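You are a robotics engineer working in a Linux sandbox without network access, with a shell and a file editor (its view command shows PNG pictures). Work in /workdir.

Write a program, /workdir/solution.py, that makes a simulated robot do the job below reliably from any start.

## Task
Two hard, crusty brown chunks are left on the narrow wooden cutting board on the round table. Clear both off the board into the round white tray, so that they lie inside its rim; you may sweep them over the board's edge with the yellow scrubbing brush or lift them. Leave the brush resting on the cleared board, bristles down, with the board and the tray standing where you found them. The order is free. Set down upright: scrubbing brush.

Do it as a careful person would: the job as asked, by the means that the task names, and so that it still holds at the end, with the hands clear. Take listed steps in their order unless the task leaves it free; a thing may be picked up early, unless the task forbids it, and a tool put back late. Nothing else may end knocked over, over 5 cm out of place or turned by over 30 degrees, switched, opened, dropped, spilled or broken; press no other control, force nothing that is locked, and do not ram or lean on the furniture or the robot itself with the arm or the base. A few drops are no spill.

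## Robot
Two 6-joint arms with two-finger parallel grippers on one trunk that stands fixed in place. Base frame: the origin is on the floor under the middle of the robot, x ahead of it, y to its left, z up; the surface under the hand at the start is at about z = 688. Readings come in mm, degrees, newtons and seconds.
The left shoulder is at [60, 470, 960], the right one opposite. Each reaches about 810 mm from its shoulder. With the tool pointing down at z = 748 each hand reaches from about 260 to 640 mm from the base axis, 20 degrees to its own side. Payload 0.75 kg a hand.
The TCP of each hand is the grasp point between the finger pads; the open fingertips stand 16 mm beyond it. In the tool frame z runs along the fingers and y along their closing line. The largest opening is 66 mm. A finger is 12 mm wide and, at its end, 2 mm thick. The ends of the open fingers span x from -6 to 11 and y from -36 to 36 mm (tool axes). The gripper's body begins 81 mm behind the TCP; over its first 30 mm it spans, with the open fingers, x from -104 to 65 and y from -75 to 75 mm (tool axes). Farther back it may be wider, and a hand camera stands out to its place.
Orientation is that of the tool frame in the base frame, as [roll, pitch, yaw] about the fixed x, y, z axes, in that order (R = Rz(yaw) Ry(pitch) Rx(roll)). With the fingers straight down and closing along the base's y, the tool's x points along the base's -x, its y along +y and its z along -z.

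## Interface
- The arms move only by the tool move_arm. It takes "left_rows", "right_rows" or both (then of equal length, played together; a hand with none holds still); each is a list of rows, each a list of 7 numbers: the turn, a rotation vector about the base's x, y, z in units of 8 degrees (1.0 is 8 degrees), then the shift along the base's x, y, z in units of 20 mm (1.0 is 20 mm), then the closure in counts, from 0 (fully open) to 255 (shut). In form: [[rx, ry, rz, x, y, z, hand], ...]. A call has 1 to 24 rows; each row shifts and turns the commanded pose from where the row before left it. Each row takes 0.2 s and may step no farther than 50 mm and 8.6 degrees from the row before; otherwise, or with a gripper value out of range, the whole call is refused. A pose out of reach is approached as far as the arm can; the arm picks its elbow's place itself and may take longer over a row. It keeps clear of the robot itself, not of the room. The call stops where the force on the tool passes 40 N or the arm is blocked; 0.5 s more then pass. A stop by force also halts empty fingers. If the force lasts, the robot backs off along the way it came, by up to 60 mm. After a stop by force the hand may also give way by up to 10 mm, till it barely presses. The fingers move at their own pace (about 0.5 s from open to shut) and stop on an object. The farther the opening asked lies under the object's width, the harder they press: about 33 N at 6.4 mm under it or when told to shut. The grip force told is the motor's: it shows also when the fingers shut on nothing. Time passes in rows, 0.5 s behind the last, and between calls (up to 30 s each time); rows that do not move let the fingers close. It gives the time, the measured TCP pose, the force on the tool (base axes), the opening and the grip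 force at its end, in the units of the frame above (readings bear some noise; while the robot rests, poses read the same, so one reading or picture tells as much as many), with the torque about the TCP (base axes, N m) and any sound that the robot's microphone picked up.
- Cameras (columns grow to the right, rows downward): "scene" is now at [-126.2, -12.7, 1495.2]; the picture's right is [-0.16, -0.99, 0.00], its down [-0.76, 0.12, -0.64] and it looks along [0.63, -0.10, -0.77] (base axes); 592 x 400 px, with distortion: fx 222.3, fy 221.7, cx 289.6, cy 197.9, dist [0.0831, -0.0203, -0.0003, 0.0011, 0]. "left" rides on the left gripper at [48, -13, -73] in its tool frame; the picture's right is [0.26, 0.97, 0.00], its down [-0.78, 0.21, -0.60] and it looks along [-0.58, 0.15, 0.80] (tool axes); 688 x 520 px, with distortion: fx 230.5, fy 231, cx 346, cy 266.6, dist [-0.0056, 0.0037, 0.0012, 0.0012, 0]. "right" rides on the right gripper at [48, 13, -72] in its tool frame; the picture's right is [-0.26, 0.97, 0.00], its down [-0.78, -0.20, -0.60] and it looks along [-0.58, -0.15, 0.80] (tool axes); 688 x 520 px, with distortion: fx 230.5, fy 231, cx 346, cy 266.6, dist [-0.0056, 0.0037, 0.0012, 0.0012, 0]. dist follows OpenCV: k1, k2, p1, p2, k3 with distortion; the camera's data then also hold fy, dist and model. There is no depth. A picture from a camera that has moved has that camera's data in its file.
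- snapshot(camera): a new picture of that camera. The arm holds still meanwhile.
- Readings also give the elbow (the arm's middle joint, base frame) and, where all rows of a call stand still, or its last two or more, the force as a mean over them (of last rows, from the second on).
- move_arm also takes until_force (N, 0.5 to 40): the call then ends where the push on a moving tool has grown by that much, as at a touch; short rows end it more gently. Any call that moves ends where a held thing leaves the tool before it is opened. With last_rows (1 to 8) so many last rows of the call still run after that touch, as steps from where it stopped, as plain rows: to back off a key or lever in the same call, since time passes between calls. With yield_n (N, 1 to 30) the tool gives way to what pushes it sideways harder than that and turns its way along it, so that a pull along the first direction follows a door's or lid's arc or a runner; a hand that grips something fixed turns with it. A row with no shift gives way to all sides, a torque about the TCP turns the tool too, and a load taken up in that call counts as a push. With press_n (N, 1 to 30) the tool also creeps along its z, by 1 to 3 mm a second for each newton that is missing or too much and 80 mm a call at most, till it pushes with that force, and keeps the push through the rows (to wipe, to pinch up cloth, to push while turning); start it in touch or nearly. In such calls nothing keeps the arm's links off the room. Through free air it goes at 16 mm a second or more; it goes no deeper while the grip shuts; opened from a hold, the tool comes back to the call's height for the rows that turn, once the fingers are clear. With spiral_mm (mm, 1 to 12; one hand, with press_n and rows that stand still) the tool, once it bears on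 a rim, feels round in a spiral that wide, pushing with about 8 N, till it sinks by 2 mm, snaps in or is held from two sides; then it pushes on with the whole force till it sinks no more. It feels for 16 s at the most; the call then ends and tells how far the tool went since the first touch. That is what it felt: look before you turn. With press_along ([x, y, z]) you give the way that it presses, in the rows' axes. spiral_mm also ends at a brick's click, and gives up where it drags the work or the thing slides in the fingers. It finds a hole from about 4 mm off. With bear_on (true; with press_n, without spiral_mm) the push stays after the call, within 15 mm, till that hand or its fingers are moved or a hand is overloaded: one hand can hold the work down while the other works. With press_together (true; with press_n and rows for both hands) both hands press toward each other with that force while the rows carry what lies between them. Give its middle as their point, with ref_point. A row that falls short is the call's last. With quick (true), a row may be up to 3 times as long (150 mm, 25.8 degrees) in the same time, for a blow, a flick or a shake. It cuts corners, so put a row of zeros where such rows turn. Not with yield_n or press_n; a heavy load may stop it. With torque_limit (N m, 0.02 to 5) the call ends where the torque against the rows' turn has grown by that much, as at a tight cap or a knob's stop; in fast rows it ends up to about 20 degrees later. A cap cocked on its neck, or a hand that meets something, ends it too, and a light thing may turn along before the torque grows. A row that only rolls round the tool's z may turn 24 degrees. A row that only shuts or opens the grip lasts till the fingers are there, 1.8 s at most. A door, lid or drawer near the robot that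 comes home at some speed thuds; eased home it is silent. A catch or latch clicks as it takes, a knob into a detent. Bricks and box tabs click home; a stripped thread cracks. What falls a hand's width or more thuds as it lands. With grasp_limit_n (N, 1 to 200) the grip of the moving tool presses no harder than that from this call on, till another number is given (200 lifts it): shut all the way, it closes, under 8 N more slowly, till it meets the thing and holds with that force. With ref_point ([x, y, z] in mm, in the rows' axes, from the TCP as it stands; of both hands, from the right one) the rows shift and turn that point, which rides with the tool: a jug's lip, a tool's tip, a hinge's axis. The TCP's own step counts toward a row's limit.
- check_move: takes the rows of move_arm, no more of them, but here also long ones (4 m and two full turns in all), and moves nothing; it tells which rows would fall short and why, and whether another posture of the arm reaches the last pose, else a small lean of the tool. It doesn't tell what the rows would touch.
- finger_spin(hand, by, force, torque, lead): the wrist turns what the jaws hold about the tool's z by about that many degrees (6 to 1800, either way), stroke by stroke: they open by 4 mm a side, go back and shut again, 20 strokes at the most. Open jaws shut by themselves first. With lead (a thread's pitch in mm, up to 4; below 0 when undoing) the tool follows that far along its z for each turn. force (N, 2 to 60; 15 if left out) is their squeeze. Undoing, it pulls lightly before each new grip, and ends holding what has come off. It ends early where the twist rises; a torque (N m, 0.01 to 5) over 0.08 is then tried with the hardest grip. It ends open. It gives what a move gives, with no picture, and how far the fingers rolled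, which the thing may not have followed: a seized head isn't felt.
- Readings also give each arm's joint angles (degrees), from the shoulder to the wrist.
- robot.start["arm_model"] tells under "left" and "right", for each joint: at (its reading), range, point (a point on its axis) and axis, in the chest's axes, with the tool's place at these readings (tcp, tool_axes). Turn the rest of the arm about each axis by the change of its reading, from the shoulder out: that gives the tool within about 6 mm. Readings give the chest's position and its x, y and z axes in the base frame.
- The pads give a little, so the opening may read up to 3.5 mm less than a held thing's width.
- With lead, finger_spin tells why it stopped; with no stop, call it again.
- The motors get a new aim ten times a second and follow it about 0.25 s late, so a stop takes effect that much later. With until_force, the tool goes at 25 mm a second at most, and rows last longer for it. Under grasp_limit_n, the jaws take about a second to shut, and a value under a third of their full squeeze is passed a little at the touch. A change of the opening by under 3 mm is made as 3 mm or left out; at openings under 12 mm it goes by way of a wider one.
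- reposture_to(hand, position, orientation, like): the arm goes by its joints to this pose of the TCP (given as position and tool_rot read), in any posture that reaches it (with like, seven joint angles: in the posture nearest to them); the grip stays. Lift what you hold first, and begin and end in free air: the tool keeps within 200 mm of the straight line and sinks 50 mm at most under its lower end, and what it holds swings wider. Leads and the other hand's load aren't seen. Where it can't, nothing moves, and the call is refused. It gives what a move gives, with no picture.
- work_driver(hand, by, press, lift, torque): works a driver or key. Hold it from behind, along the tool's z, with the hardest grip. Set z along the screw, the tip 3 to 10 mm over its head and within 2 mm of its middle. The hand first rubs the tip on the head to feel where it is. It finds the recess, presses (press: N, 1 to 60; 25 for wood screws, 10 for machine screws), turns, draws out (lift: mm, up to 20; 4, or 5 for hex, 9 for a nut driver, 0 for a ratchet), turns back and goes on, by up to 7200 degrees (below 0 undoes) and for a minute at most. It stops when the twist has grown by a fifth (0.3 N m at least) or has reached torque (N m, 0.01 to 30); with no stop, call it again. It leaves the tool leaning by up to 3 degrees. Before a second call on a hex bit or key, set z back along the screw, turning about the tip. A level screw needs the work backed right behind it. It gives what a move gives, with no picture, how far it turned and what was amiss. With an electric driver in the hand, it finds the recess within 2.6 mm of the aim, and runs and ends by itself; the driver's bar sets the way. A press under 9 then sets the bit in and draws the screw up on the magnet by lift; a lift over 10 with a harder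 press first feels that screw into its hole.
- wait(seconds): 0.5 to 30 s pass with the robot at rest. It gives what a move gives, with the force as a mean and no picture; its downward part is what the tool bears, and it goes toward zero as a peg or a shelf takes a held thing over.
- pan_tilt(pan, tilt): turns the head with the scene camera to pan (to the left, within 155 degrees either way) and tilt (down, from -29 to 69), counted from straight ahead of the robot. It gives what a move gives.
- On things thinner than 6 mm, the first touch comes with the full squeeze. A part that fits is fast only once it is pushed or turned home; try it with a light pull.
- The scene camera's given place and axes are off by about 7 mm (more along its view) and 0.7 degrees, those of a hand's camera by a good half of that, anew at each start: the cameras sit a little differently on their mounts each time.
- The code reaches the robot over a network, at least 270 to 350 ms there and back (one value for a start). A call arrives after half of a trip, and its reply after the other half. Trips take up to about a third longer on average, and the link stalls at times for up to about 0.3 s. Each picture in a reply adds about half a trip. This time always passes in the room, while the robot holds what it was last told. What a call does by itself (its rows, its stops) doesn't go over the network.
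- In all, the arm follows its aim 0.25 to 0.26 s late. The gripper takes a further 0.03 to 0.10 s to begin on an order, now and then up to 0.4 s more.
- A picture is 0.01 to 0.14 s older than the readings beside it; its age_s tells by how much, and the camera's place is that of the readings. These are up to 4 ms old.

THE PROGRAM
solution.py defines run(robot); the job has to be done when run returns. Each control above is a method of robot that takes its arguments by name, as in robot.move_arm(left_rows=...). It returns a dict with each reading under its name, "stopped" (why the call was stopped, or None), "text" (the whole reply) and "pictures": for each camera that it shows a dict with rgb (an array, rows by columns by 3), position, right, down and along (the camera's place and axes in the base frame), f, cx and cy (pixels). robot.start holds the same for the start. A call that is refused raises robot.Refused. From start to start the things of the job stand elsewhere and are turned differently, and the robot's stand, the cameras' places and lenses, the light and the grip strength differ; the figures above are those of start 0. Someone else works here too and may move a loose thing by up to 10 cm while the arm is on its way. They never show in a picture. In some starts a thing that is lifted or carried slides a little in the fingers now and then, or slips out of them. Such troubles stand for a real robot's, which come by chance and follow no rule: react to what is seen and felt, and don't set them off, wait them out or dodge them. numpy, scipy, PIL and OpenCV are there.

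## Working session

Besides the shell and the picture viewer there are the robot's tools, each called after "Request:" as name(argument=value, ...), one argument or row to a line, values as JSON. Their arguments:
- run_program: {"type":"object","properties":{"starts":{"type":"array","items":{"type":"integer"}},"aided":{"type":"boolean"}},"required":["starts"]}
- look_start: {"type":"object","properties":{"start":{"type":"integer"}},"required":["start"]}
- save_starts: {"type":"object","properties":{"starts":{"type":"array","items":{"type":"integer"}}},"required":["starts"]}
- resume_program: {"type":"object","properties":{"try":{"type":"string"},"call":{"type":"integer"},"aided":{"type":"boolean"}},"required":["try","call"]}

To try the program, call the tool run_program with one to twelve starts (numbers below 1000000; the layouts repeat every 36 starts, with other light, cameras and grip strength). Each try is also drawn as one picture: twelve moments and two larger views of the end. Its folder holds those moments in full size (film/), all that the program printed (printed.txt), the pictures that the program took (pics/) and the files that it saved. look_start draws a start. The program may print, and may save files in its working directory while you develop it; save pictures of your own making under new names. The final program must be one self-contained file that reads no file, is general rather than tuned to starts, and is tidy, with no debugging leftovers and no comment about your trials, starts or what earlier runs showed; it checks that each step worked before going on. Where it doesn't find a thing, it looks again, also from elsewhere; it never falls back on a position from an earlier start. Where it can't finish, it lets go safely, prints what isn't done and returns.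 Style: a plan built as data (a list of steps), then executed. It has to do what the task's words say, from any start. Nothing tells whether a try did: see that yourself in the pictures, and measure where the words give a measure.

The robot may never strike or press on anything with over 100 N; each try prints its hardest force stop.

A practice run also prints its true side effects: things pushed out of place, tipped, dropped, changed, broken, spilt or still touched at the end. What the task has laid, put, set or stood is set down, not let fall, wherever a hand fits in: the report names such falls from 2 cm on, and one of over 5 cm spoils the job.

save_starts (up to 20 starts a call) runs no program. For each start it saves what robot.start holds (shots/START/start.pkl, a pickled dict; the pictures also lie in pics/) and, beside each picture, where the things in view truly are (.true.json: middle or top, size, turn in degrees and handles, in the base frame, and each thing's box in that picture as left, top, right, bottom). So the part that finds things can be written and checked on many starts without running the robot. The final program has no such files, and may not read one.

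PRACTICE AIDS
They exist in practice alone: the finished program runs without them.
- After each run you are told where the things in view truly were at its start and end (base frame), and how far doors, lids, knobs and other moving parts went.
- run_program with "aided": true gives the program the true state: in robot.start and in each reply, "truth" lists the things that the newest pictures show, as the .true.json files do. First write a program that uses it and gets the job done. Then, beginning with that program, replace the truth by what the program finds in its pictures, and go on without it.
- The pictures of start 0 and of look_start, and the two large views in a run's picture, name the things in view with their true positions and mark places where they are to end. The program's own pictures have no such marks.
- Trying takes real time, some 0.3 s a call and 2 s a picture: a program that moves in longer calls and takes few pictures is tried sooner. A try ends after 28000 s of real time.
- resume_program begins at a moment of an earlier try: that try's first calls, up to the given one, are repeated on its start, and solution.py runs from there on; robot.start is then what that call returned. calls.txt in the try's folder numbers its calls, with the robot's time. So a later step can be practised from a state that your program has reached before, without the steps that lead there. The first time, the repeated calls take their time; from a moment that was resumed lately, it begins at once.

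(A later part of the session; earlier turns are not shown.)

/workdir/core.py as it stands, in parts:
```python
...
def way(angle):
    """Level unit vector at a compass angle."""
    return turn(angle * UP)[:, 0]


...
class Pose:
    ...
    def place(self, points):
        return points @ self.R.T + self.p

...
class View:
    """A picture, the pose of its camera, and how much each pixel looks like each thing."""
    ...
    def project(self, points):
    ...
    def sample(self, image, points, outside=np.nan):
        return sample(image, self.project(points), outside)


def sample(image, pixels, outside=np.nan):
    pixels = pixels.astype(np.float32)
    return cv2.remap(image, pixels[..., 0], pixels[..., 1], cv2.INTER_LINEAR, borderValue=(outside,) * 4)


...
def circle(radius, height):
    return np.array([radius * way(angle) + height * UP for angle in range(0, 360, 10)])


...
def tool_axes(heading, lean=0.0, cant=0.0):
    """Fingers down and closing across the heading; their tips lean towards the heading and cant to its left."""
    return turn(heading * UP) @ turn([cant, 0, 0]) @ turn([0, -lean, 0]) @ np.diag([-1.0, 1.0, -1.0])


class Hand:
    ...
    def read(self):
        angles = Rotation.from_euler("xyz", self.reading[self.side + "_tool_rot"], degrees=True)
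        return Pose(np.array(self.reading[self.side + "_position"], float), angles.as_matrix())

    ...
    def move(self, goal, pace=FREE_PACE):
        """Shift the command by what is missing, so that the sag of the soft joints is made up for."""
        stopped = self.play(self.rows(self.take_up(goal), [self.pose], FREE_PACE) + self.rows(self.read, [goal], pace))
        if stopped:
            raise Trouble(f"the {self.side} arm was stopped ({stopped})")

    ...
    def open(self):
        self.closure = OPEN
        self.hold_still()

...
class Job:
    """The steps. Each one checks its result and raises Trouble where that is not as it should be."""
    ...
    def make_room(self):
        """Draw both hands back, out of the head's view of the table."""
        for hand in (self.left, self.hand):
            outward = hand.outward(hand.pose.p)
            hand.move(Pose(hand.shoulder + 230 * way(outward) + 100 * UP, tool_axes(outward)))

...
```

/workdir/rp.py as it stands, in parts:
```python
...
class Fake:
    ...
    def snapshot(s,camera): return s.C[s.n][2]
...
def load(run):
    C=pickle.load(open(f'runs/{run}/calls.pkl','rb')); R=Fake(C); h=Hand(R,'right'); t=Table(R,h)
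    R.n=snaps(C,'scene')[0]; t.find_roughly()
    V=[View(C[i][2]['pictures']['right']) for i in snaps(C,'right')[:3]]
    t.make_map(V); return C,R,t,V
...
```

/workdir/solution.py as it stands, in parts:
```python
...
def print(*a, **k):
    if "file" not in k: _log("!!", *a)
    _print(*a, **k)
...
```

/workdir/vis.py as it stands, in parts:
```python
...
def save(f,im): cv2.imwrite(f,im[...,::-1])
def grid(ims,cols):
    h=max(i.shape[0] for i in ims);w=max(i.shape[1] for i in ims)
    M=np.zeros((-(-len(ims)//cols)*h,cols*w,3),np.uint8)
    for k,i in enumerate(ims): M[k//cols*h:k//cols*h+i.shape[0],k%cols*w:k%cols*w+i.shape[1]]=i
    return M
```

```bash
cd /workdir; grep -v "check:" runs/012_start25/dev.txt | sed -n '/choose_grip/,/== survey/p' | head -125 | grep -v "look\|refit" | cut -c1-150 | awk 'NR<6 || NR>17' | head -85; ls runs/012_start25/film
```

```text
== choose_grip chunk(70, 50, 35) p[ 339.  -139.4  713.4] yaw 45.0 tilt 0 s 0.98
   grip [ 0.  0. 27.] [ 0.34  0.   -0.94] tilt 20 goal [449.   9. 706.] 51 slack 238 54
== approach chunk(70, 50, 35) p[ 339.  -139.4  713.4] yaw 45.0 tilt 0 s 0.98
   play#15 6 t24.2 true[ 332.1 -151.4  875.4] lag[ 0.  -3.1 -6.9] Fz-3.3 gap66.0/0.1  off [ 0. -1. -1.  2. -4.  7.]
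   play#16 3 t25.6 true[ 329.6 -147.2  846.9] lag[ 0.2 -1.   6.4] Fz6.5 gap66.0/0.0  off [ 1. -1.  0. -1.  1.  4.]
   play#32 3 t47.5 true[ 341.4 -138.2  740.4] lag[-3.2 -2.9  2.2] Fz4.7 gap47.5/7.8  
== carry chunk(70, 50, 35) p[ 339.6 -140.3  713.4] yaw 45.1 tilt 0 s 0.98
   play#33 5 t49.3 true[ 342.7 -137.   799.8] lag[ -8.8  -9.7 -17.2] Fz-12.5 gap47.4/7.5  off [ 0. -0. -0.  1.  1.  0.]
   play#34 5 t51.1 true[379.6 -89.6 802. ] lag[-4.1 -7.1 -1.3] Fz0.5 gap47.4/8.1  off [ 0. -0. -0.  2. -1.  3.]
   play#35 5 t52.9 true[415.  -38.2 796.4] lag[-3.4 -6.4 -4.3] Fz1.8 gap47.4/7.9  off [-0.  0.  0.  1.  1. -3.]
   play#36 5 t54.9 true[450.3  11.9 798. ] lag[-3.8 -5.4 -5.7] Fz1.8 gap47.4/8.4  off [-0.  0.  0. -0.  1. -1.]
== set_down chunk(70, 50, 35) p[ 339.6 -140.3  713.4] yaw 45.1 tilt 0 s 0.98
   play#39 5 t58.1 true[450.6  14.8 755.6] lag[-3.8 -1.4 -1.5] Fz2.7 gap47.4/7.4  off [ 1. -0.  0. -0.  4.  4.]
   play#40 2 t59.4 true[450.7  12.  750.7] lag[-3.7 -0.2 -1.4] Fz2.5 gap47.4/7.8  off [ 0. -0.  0.  0.  1.  0.]
   play#41 2 t60.6 true[450.5   9.7 745.6] lag[-3.9 -1.3 -1.5] Fz3.2 gap47.4/7.3  off [-0.  0.  0. -0. -1. -0.]
   play#42 2 t61.8 true[451.   10.4 741.4] lag[-3.5 -1.7 -0.7] Fz3.3 gap47.4/7.5  off [ 0. -0. -0.  0. -0.  1.]
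   play#43 2 t63.1 true[450.5   9.7 735.3] lag[-3.7 -2.8 -1.8] Fz4.1 gap47.4/7.8  off [ 0.  0. -0. -0. -1. -1.]
   play#44 2 t64.3 true[450.6  10.  734.5] lag[-3.7 -3.6  2.4] Fz10.0 gap47.5/7.9  off [ 0. -0. -0. -0. -1.  4.]
   play#45 2 t65.7 true[452.   11.7 732. ] lag[-2.3 -2.7  4.9] Fz10.2 gap47.5/8.3  off [ 0. -0. -0.  1.  1.  2.]
   play#46 2 t66.9 true[452.7  12.8 730.8] lag[-0.3 -0.7  8.7] Fz12.4 gap47.5/7.4  off [ 1. -0. -0.  2.  2.  4.]
   play#47 3 t68.5 true[451.3  11.  724.8] lag[-1.7 -2.5  2.7] Fz8.1 gap66.0/0.0  
   play#48 6 t70.5 true[452.6  12.8 764.7] lag[ -8.7 -10.8 -34.2] Fz-7.9 gap66.0/0.1  off [-1.  0. -0.  1.  2. -5.]
   play#49 4 t72.2 true[430.8 -13.  847.7] lag[ -1.9  -1.7 -22.7] Fz-5.2 gap66.0/0.1  off [ 1. -1.  0.  7.  9. 12.]
== choose_grip chunk(70, 50, 35) p[254.2 -54.8 713.4] yaw 45.1 tilt 0 s 0.98
   grip [ 0.  0. 27.] [ 0.26  0.   -0.97] tilt 15 goal [375.  60. 706.] 59 slack 194 39
== approach chunk(70, 50, 35) p[254.2 -54.8 713.4] yaw 45.1 tilt 0 s 0.98
   play#53 3 t74.6 true[426.3 -16.7 858.3] lag[ -6.4  -5.4 -28.6] Fz-8.3 gap66.0/0.0  off [-1.  1. -0. -4. -4. -6.]
   play#54 7 t76.8 true[254.8 -56.1 887.2] lag[  0.6  -0.2 -10.7] Fz-5.0 gap66.0/0.1  off [ 1. -2.  0.  7.  5. 18.]
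   play#55 3 t78.3 true[246.6 -62.5 846.9] lag[0.2 0.4 5.5] Fz5.5 gap66.0/0.0  off [-0. -0. -0. -1. -1.  3.]
   play#57 6 t81.5 true[250.4 -56.9 796.3] lag[-2.7 -2.   3.3] Fz5.4 gap66.0/0.1  off [-0.  0.  0. -3. -2. -2.]
   play#59 3 t83.9 true[252.2 -57.  780.9] lag[-4.1 -4.4  1.8] Fz4.2 gap66.0/0.1  off [-0.  0.  0. -1. -2. -2.]
   play#61 2 t86.1 true[254.5 -56.5 774.8] lag[-3.2 -6.   1.1] Fz5.0 gap66.0/0.1  off [-0.  0. -0.  1. -2. -1.]
== take chunk(70, 50, 35) p[253.6 -54.9 713.4] yaw 45.2 tilt 0 s 0.98
   play#62 2 t87.3 true[254.3 -55.  770.4] lag[-2.5 -6.1  1.7] Fz4.9 gap66.0/0.2  off [-0. -0.  0.  1. -0.  1.]
   play#63 2 t88.5 true[254.7 -52.3 766.3] lag[-1.4 -3.5  2.6] Fz4.6 gap66.0/0.1  off [ 0. -0.  0.  1.  3.  1.]
   play#64 2 t89.8 true[254.8 -52.4 763. ] lag[-0.2 -1.   4.3] Fz5.7 gap66.0/0.1  off [ 1. -0. -0.  1.  2.  2.]
   play#65 2 t91.0 true[254.1 -53.8 758.6] lag[0.3 0.1 4.9] Fz5.2 gap66.0/0.1  off [ 0. -0. -0.  0.  1.  1.]
   play#66 2 t92.2 true[253.  -55.2 753.4] lag[-0.3 -0.2  4.7] Fz4.6 gap66.0/0.1  off [-0.  0.  0. -1. -0. -0.]
   play#67 2 t93.4 true[252.4 -55.4 748. ] lag[-1.5 -0.7  4.3] Fz5.0 gap66.0/0.1  off [-0.  0.  0. -1. -1. -0.]
   play#68 2 t94.6 true[253.2 -57.1 742.2] lag[-1.9 -2.9  3.5] Fz5.9 gap66.0/0.1  off [-0.  0.  0. -0. -2. -1.]
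   play#70 3 t98.2 true[253.7 -55.7 741.6] lag[-1.7 -1.2  3. ] Fz6.8 gap48.8/1.8  
   play#71 3 t99.6 true[253.9 -55.6 741.6] lag[-1.5 -1.1  3. ] Fz5.4 gap47.4/7.6  
== carry chunk(70, 50, 35) p[254.  -55.6 713.4] yaw 45.1 tilt 0 s 0.98
   play#72 5 t101.5 true[254.3 -55.  799.3] lag[ -5.3 -10.1 -18.8] Fz-10.8 gap47.4/7.8  off [ 0.  0.  0.  0.  1. -1.]
   play#73 7 t103.8 true[312.6   2.4 801.4] lag[-5.1 -5.1 -2.4] Fz1.3 gap47.4/8.0  off [ 0.  0. -0. -2.  0.  1.]
   play#74 7 t106.0 true[374.3  60.6 797.3] lag[-5.8 -4.7 -5.7] Fz0.8 gap47.4/8.2  off [-0.  0. -0. -1.  0. -3.]
== set_down chunk(70, 50, 35) p[254.  -55.6 713.4] yaw 45.1 tilt 0 s 0.98
   play#77 5 t109.3 true[377.3  61.9 758.6] lag[-3.5 -2.9  0.3] Fz3.6 gap47.4/8.5  off [1. 0. 0. 2. 2. 6.]
   play#78 2 t110.5 true[377.1  59.6 752.2] lag[-1.5 -3.5 -1.1] Fz2.6 gap47.4/7.6  off [ 0. -0.  0.  2. -1. -1.]
   play#79 2 t111.8 true[375.   59.5 748.1] lag[-1.5 -4.1 -0.2] Fz2.9 gap47.4/7.4  off [-0.  0.  0. -0. -1.  1.]
   play#80 2 t113.1 true[372.5  57.5 738.1] lag[-4.  -6.7 -5.2] Fz2.6 gap47.4/8.1  off [-1.  0. -0. -3. -3. -5.]
   play#81 2 t114.3 true[373.9  61.7 735.8] lag[-5.1 -5.1 -2.5] Fz4.4 gap47.5/8.0  off [ 0. -0.  0. -1.  2.  3.]
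   play#82 2 t115.5 true[374.6  62.8 735.5] lag[-5.5 -2.5  2.2] Fz8.8 gap47.5/8.3  off [ 1. -0.  0. -0.  3.  5.]
   play#83 2 t116.8 true[374.9  63.  735.3] lag[-5.6  0.4  7. ] Fz11.1 gap47.5/8.4  off [ 1. -0.  0. -0.  3.  5.]
   play#84 2 t118.0 true[374.8  63.  734.8] lag[-5.9  3.3 11.5] Fz13.2 gap47.6/8.2  off [ 0. -0. -0. -0.  3.  4.]
   play#85 3 t119.7 true[376.2  57.7 724.8] lag[-4.5 -2.   1.5] Fz6.2 gap65.4/0.2  
   play#86 6 t121.7 true[379.2  60.7 769.9] lag[ -8.8 -11.  -32.1] Fz-7.7 gap65.6/0.1  off [ 0. -0.  0.  3.  3.  0.]
   play#87 4 t123.3 true[362.1  33.2 847.7] lag[ -1.9  -4.4 -23.3] Fz-3.1 gap65.6/0.1  off [ 1. -1. -0.  7.  7.  9.]
== survey 
== choose_grip brush(163, 63, 84) p[ 545.6 -129.8  700.4] yaw -134.2 tilt 0 s 0.99
   grip [-3.  0. 70.] [-0.24  0.   -0.97] tilt 14 goal [296. -98. 713.] 135 slack 55 150
== approach brush(163, 63, 84) p[ 545.6 -129.8  700.4] yaw -134.2 tilt 0 s 0.99
   play#96 5 t138.2 true[ 539.5 -136.7  896.7] lag[-5.9 -2.8 -2.3] Fz-4.3 gap65.6/0.1  off [ 0. -0. -0. -2. -3. -3.]
   play#97 2 t139.5 true[ 543.4 -134.5  874.2] lag[-4.3 -3.7 -2.4] Fz0.6 gap65.6/0.0  off [-0.  1. -0.  2. -1. -0.]
   play#99 5 t142.5 true[ 549.  -127.1  831.7] lag[-3.1 -3.   0.8] Fz3.6 gap65.6/0.0  off [ 0. -0.  0.  1.  1.  3.]
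   play#101 3 t145.0 true[ 548.5 -127.1  814.4] lag[-2.2 -2.6  2.7] Fz5.7 gap65.6/0.0  off [ 0. -1. -0.  1.  0.  2.]
   play#103 2 t147.3 true[ 547.2 -126.5  804.1] lag[-2.4 -1.8  1.4] Fz5.0 gap65.6/0.1  off [ 0. -0. -0. -0.  1. -1.]
== take brush(163, 63, 84) p[ 545.3 -129.4  700.4] yaw -134.7 tilt 0 s 0.99
   play#104 2 t148.5 true[ 546.2 -126.2  799.8] lag[-3.6 -0.7  2.1] Fz5.2 gap65.6/0.0  off [ 0.  0.  0. -1.  1.  1.]
   play#105 2 t149.9 true[ 547.5 -127.7  794.3] lag[-3.6 -1.1  1.6] Fz4.7 gap65.6/0.0  off [ 0.  0.  0.  0. -0. -0.]
   play#106 2 t151.1 true[ 547.9 -127.5  789.7] lag[-3.1 -1.3  2. ] Fz4.0 gap65.6/0.0  off [ 0. -0. -0.  0. -0.  0.]
   play#107 2 t152.5 true[ 547.6 -128.1  782.9] lag[-2.9 -2.1  0.2] Fz3.2 gap65.6/0.0  off [-0.  0. -0.  0. -1. -2.]
   play#108 2 t153.7 true[ 545.5 -129.   777.1] lag[-4.8 -3.8 -0.6] Fz4.1 gap65.6/0.0  off [-1.  0. -0. -2. -2. -1.]
   play#109 2 t154.9 true[ 547.2 -126.7  772.5] lag[-5.  -3.2 -0.2] Fz4.8 gap65.6/0.1  off [ 0.  0. -0. -0.  1.  0.]
   play#110 2 t156.1 true[ 547.9 -126.   771.7] lag[-4.6 -1.9  1.1] Fz5.4 gap65.6/0.1  off [ 0. -0. -0.  0.  1.  1.]
   play#112 3 t161.6 true[ 547.6 -127.2  767.3] lag[-5.2 -3.2 -3.7] Fz2.2 gap22.3/4.1  
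   play#113 3 t163.0 true[ 547.7 -127.2  767.3] lag[-5.1 -3.2 -3.7] Fz2.8 gap21.8/24.6  
== carry brush(163, 63, 84) p[ 545.  -129.2  700.4] yaw -134.9 tilt 0 s 0.99
   play#114 4 t164.7 true[ 548.  -126.8  795.2] lag[-11.8  -8.1 -34.3] Fz-9.3 gap21.8/24.4  off [-0.  0.  0.  1.  0. -5.]
   play#115 2 t165.9 true[ 549.  -126.   802.1] lag[-10.2  -7.3 -32.5] Fz-9.7 gap21.8/24.4  off [0. 0. 0. 2. 1. 2.]
   play#116 6 t168.1 true[ 501.4 -121.   808.1] lag[ -6.9  -6.9 -24.7] Fz-6.0 gap21.8/25.0  off [-1. -1.  0.  3.  0.  8.]
   play#117 6 t170.1 true[ 451.2 -131.1  804.4] lag[ -6.3  -5.9 -20.6] Fz-7.3 gap21.8/24.5  off [-1. -1.  0.  1.  1.  4.]
   play#118 6 t172.2 true[ 397.6 -130.3  806.5] lag[ -4.4  -6.  -16.2] Fz-8.8 gap20.8/21.4  off [-1. -1. -0.  2.  0.  6.]
   play#119 6 t174.2 true[ 343.6 -116.2  805.3] lag[ -4.7  -6.6 -14.3] Fz-8.0 gap20.8/21.1  off [-0. -1. -0.  0.  0.  5.]
   play#120 6 t176.3 true[ 296.5 -102.6  801.8] lag[-4.  -5.3  0.5] Fz1.3 gap20.8/21.3  off [-0. -0.  0. -2. -2.  2.]
00_0s.png
01_14s.png
02_35s.png
03_47s.png
04_61s.png
05_78s.png
06_95s.png
07_113s.png
08_136s.png
09_154s.png
10_177s.png
11_203s.png
```

```bash
cd /workdir; python3 - <<'E'
import cv2,glob,vis,numpy as np
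fs=sorted(glob.glob('runs/012_start25/film/*.png'))
ims=[]
for k in (3,4,5,6,7,8):
    im=cv2.imread(fs[k])[...,::-1]; h,w=im.shape[:2]
    im=cv2.resize(im[int(.05*h):int(.7*h),int(.2*w):int(.65*w)],(620,600),interpolation=cv2.INTER_CUBIC); cv2.putText(im,fs[k][-10:],(5,20),0,0.7,(0,255,255),2); ims.append(im)
vis.save('v/a.png',vis.grid(ims,3))
E
```

```text
(no output)
```

View /workdir/v/a.png

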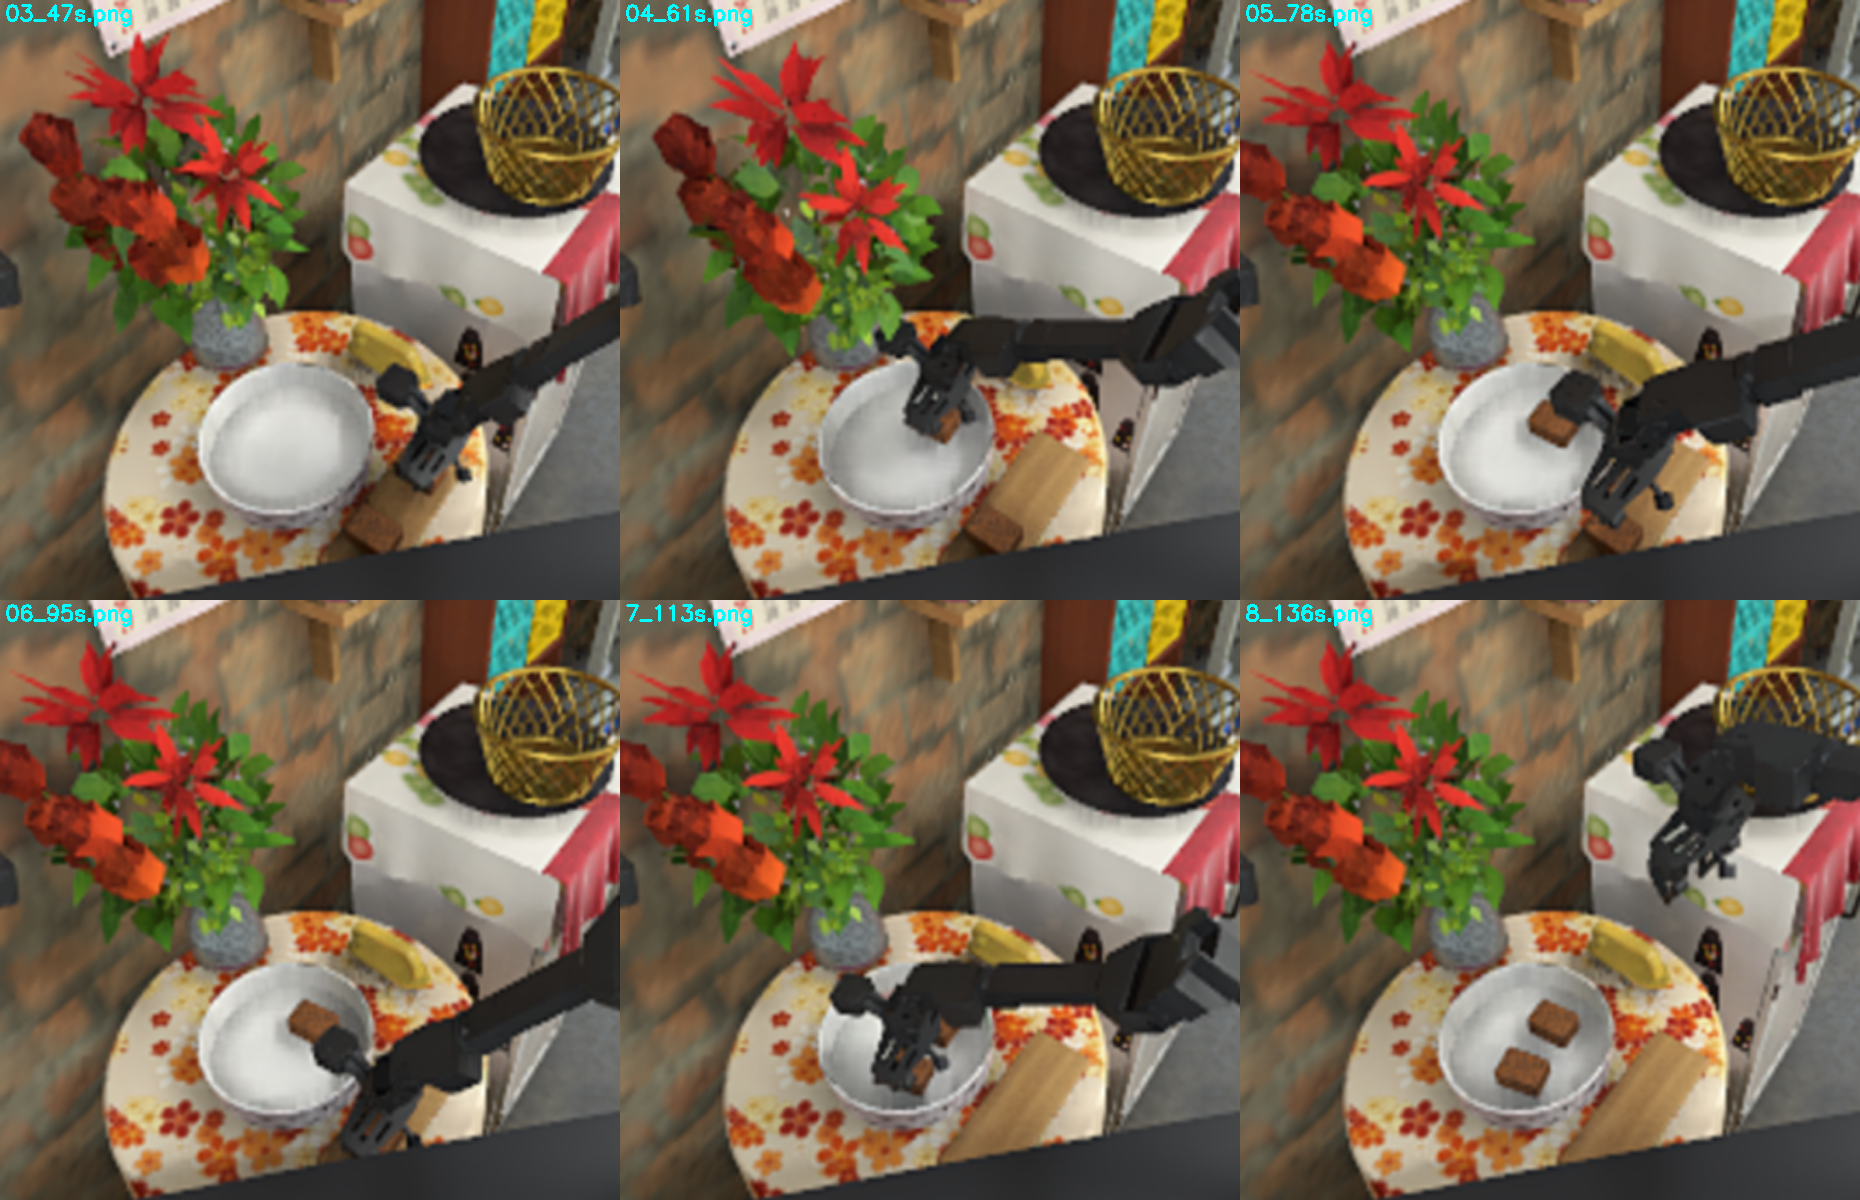

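```bash
cd /workdir; cp core.py solution.py; cat >> solution.py <<'E'

import pickle
def run(robot):
    job=Job(robot); job.make_room(); h=job.hand; out=[]
    for hd,lean,cant in ((90,0,0),(90,0,-45),(0,0,0),(0,50,0),(-45,0,0),(135,0,0),(90,0,40)):
        try: h.move(Pose(np.array([300,-130,1020.]),tool_axes(hd,lean,cant)))
        except Trouble as t: print(t)
        out.append((h.read.p,h.read.R,robot.snapshot(camera='scene')['pictures']['scene']))
    job.make_room(); B=[robot.snapshot(camera='scene')['pictures']['scene']]
    for hand,p,hd,lean in ((h,(380,-330,960),50,40),(h,(560,-330,940),85,40),(h,(250,-150,1000),35,35),(job.left,(280,380,960),-35,40),(job.left,(400,480,980),-55,40)):
        try: hand.move(Pose(np.array(p,float),tool_axes(hd,lean)))
        except Trouble as t: print(t)
        B.append(robot.snapshot(camera=hand.side)['pictures'][hand.side])
    pickle.dump((out,B),open('o.pkl','wb'))
E
```

```text
(no output)
```

Request:
run_program(
  starts=[25],
)

```text
start 25: the program ran to its end; ended at 52 s after 30 calls; force stops 1, the hardest at 81 N; side effects: none; picture: runs/013_start25/film.png
truly, at the start (base frame, mm): panela block middle [340.0, -141.0, 730.0], turned -135.0 degrees; coffee tray top [425.0, 48.0, 705.0], turned -135.0 degrees; panela block middle [255.0, -56.0, 730.0], turned -135.0 degrees; scrubbing brush middle [547.0, -132.0, 741.0], turned -135.0 degrees; fruit board middle [297.0, -99.0, 706.0], turned -45.0 degrees; fabric flower bouquet middle [585.0, 112.0, 941.0], turned -134.0 degrees; round tray middle [425.0, 48.0, 726.0], turned -135.0 degrees; glass vase middle [642.0, 132.0, 800.0], turned -135.0 degrees
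truly, at the end (base frame, mm): panela block middle [340.0, -141.0, 730.0], turned -135.0 degrees; coffee tray top [425.0, 48.0, 705.0], turned -135.0 degrees; panela block middle [255.0, -56.0, 730.0], turned -135.0 degrees; scrubbing brush middle [547.0, -132.0, 741.0], turned -135.0 degrees; fruit board middle [297.0, -99.0, 706.0], turned -45.0 degrees; fabric flower bouquet middle [585.0, 112.0, 941.0], turned -134.0 degrees; round tray middle [425.0, 48.0, 726.0], turned -135.0 degrees
the left arm was stopped (stopped in row 6 (left hand): the force on the tool passed its limit at 81 N (the readings are from after the stop); the commanded pose is now the measured one)
```

```bash
cd /workdir; cat > t8.py <<'E'
from core import *
import pickle,vis
out,B=pickle.load(open('runs/013_start25/o.pkl','rb'))
ims=[]
for p,R,pic in out:
    v=View(pic); T=Pose(p,R); c=v.project(T.place(np.array([-40,0,-110.]))).astype(int); sc=3
    x0,y0=c[0]-80,max(0,c[1]-70)
    im=cv2.resize(v.rgb[y0:y0+140,x0:x0+160],None,fx=sc,fy=sc,interpolation=cv2.INTER_CUBIC); im=np.uint8(255*(im/255)**0.6)
    for x in range(-200,101,50):
        for z in range(-200,1,50):
            q=(v.project(T.place(np.array([x,0,z],float)))-[x0,y0]+.5)*sc
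            cv2.circle(im,tuple(q.astype(int)),2,(255,0,0) if x==0 else (0,255,0) if z==-100 else (0,200,255),-1)
    ims.append(im)
vis.save('v/a.png',vis.grid(ims,4)); vis.save('v/b.png',cv2.resize(vis.grid([b['rgb'] for b in B],3),None,fx=.7,fy=.7))
E
python3 t8.py
```

```text
(no output)
```

View /workdir/v/a.png

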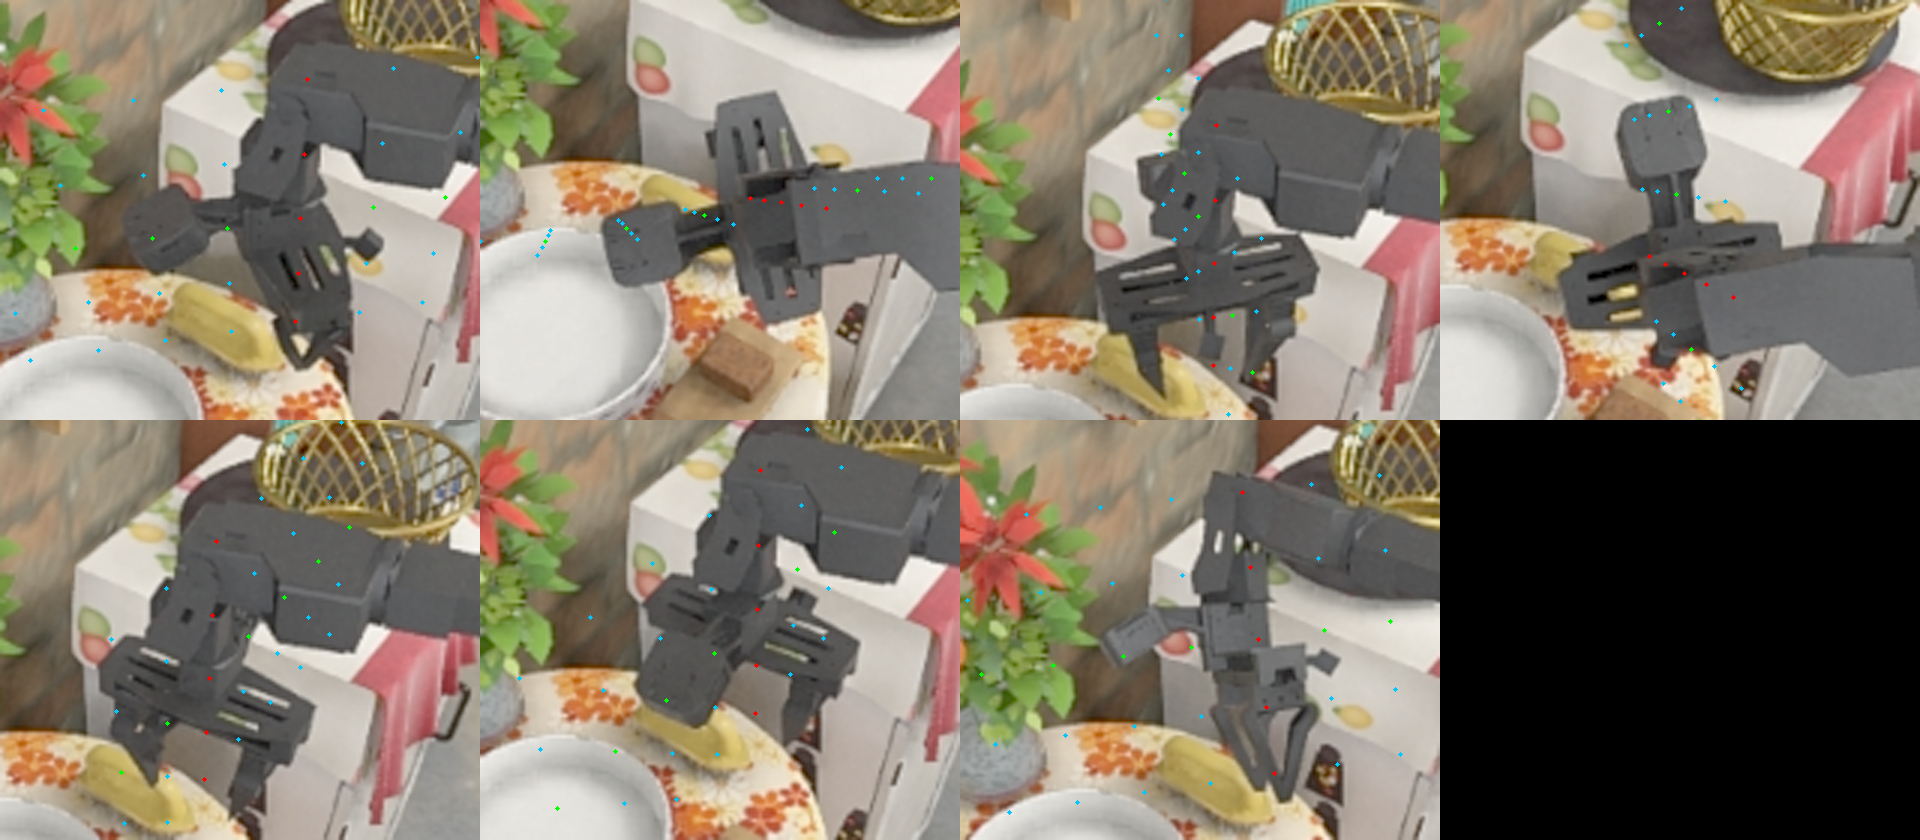

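View /workdir/v/b.png

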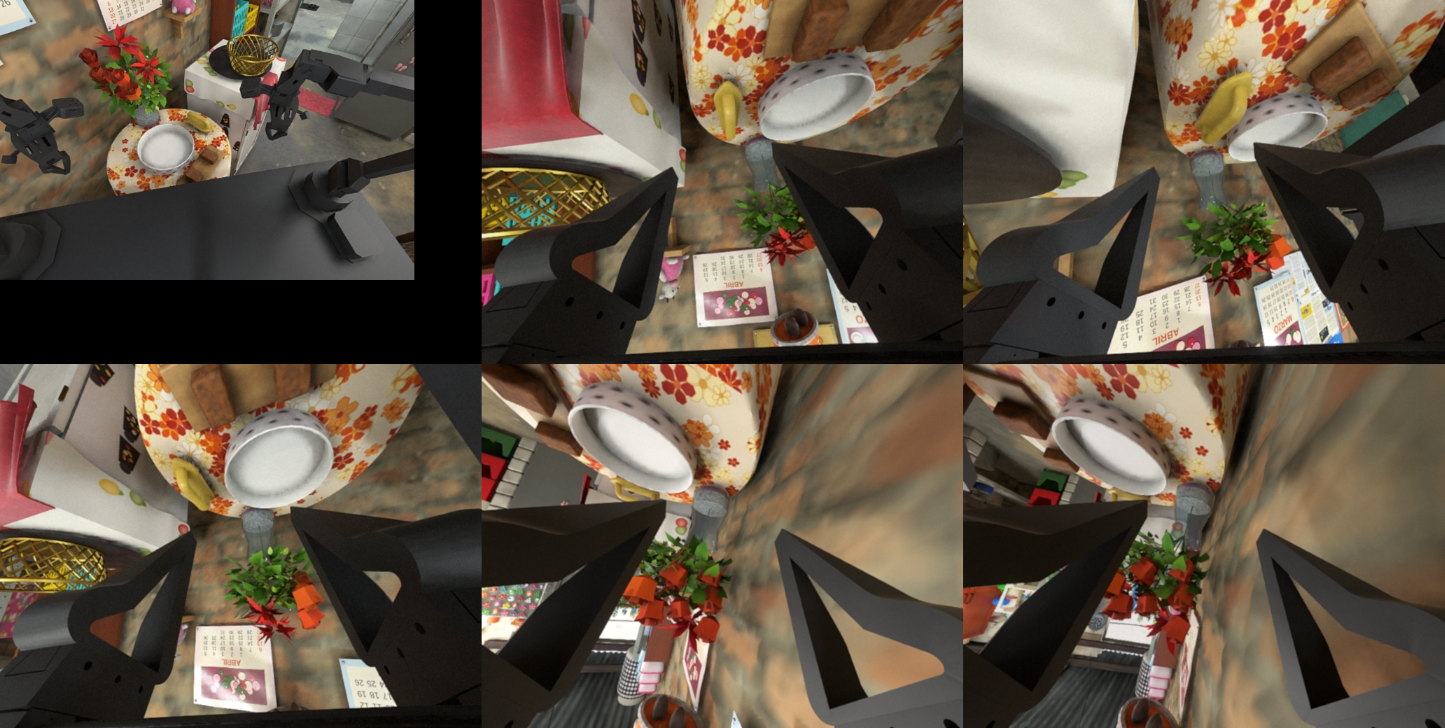

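```bash
cd /workdir; python3 - <<'E'
from core import *
import pickle,vis,json
print([t for t in json.load(open('shots/25/pics/000_scene.true.json'))['things'] if 'bouq' in t['name'] or 'vase' in t['name']])
out,B=pickle.load(open('runs/013_start25/o.pkl','rb'))
tr=np.array([425,48,0.]); g=np.arange(-100,330,6.); zs=np.arange(800,1200,10.)
cnt=0
res=[]
V=[View(b) for b in B]
M=[]
for v in V:
    r,gr,b=cv2.split(np.log(v.smooth))
    m=((gr-r>0.03)&(gr-b>0.45))|((r-gr>0.7)&(r-b>0.9))
    dark=cv2.erode(np.uint8((v.smooth.max(2)<75)&(abs(r-b)<0.4)),np.ones((7,7)))
    M.append(np.float32(cv2.dilate(cv2.morphologyEx(np.uint8(m),cv2.MORPH_CLOSE,np.ones((7,7))),np.ones((5,5)))|cv2.dilate(dark,np.ones((9,9)))))
P=[]
for z in zs:
    X,Y=np.meshgrid(g,g); G=np.dstack([X,Y,0*X+z])+tr
    ok=np.all([np.nan_to_num(v.sample(m,G),nan=1)>0.5 for v,m in zip(V,M)],axis=0)
    P.append(G[ok]-tr)
for z,p in zip(zs[::2],P[::2]):
    if len(p)>3:
        i=np.argmin(np.hypot(p[:,0],p[:,1])); print(z,len(p),'nearest',p[i,:2],'minx',p[:,0].min(),'miny',p[:,1].min(),'min along 55',(p@way(55)).min().round(),'along 20',(p@way(20)).min().round())
np.save('bouquet.npy',np.vstack(P))
E
```

```text
[{'name': 'fabric flower bouquet', 'centre': [585.0, 112.0, 941.0], 'size': [248.0, 312.0, 473.0], 'yaw': -134.0, 'tilt': 5, 'foot_top_z': [689.0, 1193.0], 'box': [111, 32, 247, 169]}, {'name': 'glass vase', 'centre': [642.0, 132.0, 800.0], 'size': [132.0, 126.0, 201.0], 'yaw': -135.0, 'tilt': 1, 'foot_top_z': [699.0, 902.0], 'box': [192, 142, 224, 182]}]
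860.0 6 nearest [320. 308.] minx 320.0 miny 308.0 min along 55 436.0 along 20 406.0
900.0 138 nearest [ 80. 122.] minx -76.0 miny -64.0 min along 55 66.0 along 20 -26.0
920.0 954 nearest [38. 62.] minx -4.0 miny -64.0 min along 55 28.0 along 20 30.0
940.0 1466 nearest [32.  2.] minx -16.0 miny -70.0 min along 55 -35.0 along 20 -6.0
960.0 1601 nearest [8. 2.] minx -34.0 miny -70.0 min along 55 -41.0 along 20 -19.0
980.0 1788 nearest [-4.  2.] minx -94.0 miny -70.0 min along 55 -55.0 along 20 -38.0
1000.0 1809 nearest [2. 2.] minx -100.0 miny -70.0 min along 55 -62.0 along 20 -50.0
1020.0 1438 nearest [2. 2.] minx -100.0 miny -70.0 min along 55 -37.0 along 20 -50.0
1040.0 1356 nearest [2. 2.] minx -100.0 miny -70.0 min along 55 -61.0 along 20 -68.0
1060.0 1303 nearest [2. 2.] minx -94.0 miny -64.0 min along 55 -66.0 along 20 -73.0
1080.0 953 nearest [2. 2.] minx -100.0 miny -64.0 min along 55 -70.0 along 20 -83.0
1100.0 702 nearest [8. 2.] minx -100.0 miny -64.0 min along 55 -73.0 along 20 -92.0
1120.0 396 nearest [-40.  32.] minx -100.0 miny -28.0 min along 55 -77.0 along 20 -98.0
1140.0 153 nearest [-40.  38.] minx -100.0 miny -10.0 min along 55 -66.0 along 20 -97.0
1160.0 70 nearest [-52.  62.] minx -100.0 miny -64.0 min along 55 -103.0 along 20 -105.0
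1180.0 34 nearest [-70.  50.] minx -100.0 miny -34.0 min along 55 -85.0 along 20 -106.0
```

```bash
cd /workdir; grep -v "check:" runs/012_start0/dev.txt | sed -n '/== carry/,/== survey/p' | head -14 | cut -c1-150; grep -A1 "choose_grip" runs/012_start0/dev.txt | grep grip | head -5 | cut -c1-150;  grep "check:" runs/012_start0/dev.txt | cut -c1-95 | sort | uniq -c | sort -rn | head -5
```

```text
== carry chunk(70, 50, 35) p[ 374.9 -107.1  710.9] yaw 44.5 tilt 0 s 0.98
   play#33 5 t51.4 true[ 377.4 -103.7  798.8] lag[ -7.2  -8.4 -18.5] Fz-9.7 gap48.6/0.1  off [ 1. -0.  0.  3.  4.  2.]
!! Trouble: the chunk is not in the grip
== let_go 
   play#34 3 t52.7 true[ 378.1 -102.3  801.5] lag[0. 0. 0.] Fz-1.9 gap30.0/0.1 stopped in row 1 (right hand): the held thing left the tool; the comman
   play#35 3 t54.8 true[ 378.  -102.2  801.6] lag[-0.1  0.1  0.1] Fz-0.3 gap65.7/0.0  
   play#36 5 t56.6 true[ 379.1 -101.9  847.1] lag[ -2.4  -3.5 -16.1] Fz-9.9 gap65.7/0.1  off [-0. -0. -0.  1.  0. -1.]
   play#37 3 t58.1 true[ 379.4 -101.6  847.9] lag[ -2.1  -3.2 -15.3] Fz-9.8 gap65.7/0.1  
== survey 
== carry chunk(70, 50, 35) p[290.6 -21.8 711.2] yaw 44.4 tilt 4 s 0.97
   play#64 5 t98.9 true[291.8 -18.5 794.7] lag[ -2.2  -7.8 -21.7] Fz-12.5 gap47.1/8.6  off [-0.  0. -0. -0.  2. -4.]
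   play#65 6 t101.0 true[357.4   9.4 796.8] lag[-2.1 -1.8  0.7] Fz2.1 gap47.1/8.3  off [-0.  0.  0. -3. -0. -1.]
   play#66 6 t103.0 true[428.4  39.7 794.5] lag[-2.3 -1.7 -1.6] Fz1.0 gap47.1/9.1  off [ 0.  0. -0. -0.  0. -2.]
== set_down chunk(70, 50, 35) p[290.6 -21.8 711.2] yaw 44.4 tilt 4 s 0.97
== choose_grip chunk(70, 50, 35) p[ 374.6 -106.4  710.9] yaw 44.8 tilt 0 s 0.98
   grip [ 0.  0. 27.] [ 0.34  0.   -0.94] tilt 20 goal [428.  39. 704.] 54 slack 193 46
== choose_grip chunk(70, 50, 35) p[290.9 -21.4 711.2] yaw 45.2 tilt 4 s 0.97
   grip [ 0.  0. 27.] [ 0.34  0.   -0.94] tilt 20 goal [428.  39. 704.] 54 slack 155 46
== choose_grip chunk(70, 50, 35) p[ 378.5 -102.5  710.9] yaw 44.2 tilt 0 s 0.97
     39    check: right hand would fall short: row 5 (row 5: the arm can't take that pose from this pos
     21    check: right hand would fall short: row 2 (row 2: the arm can't take that pose from this pos
      6    check: right hand would fall short: row 6 (row 6: the arm can't take that pose from this pos
```

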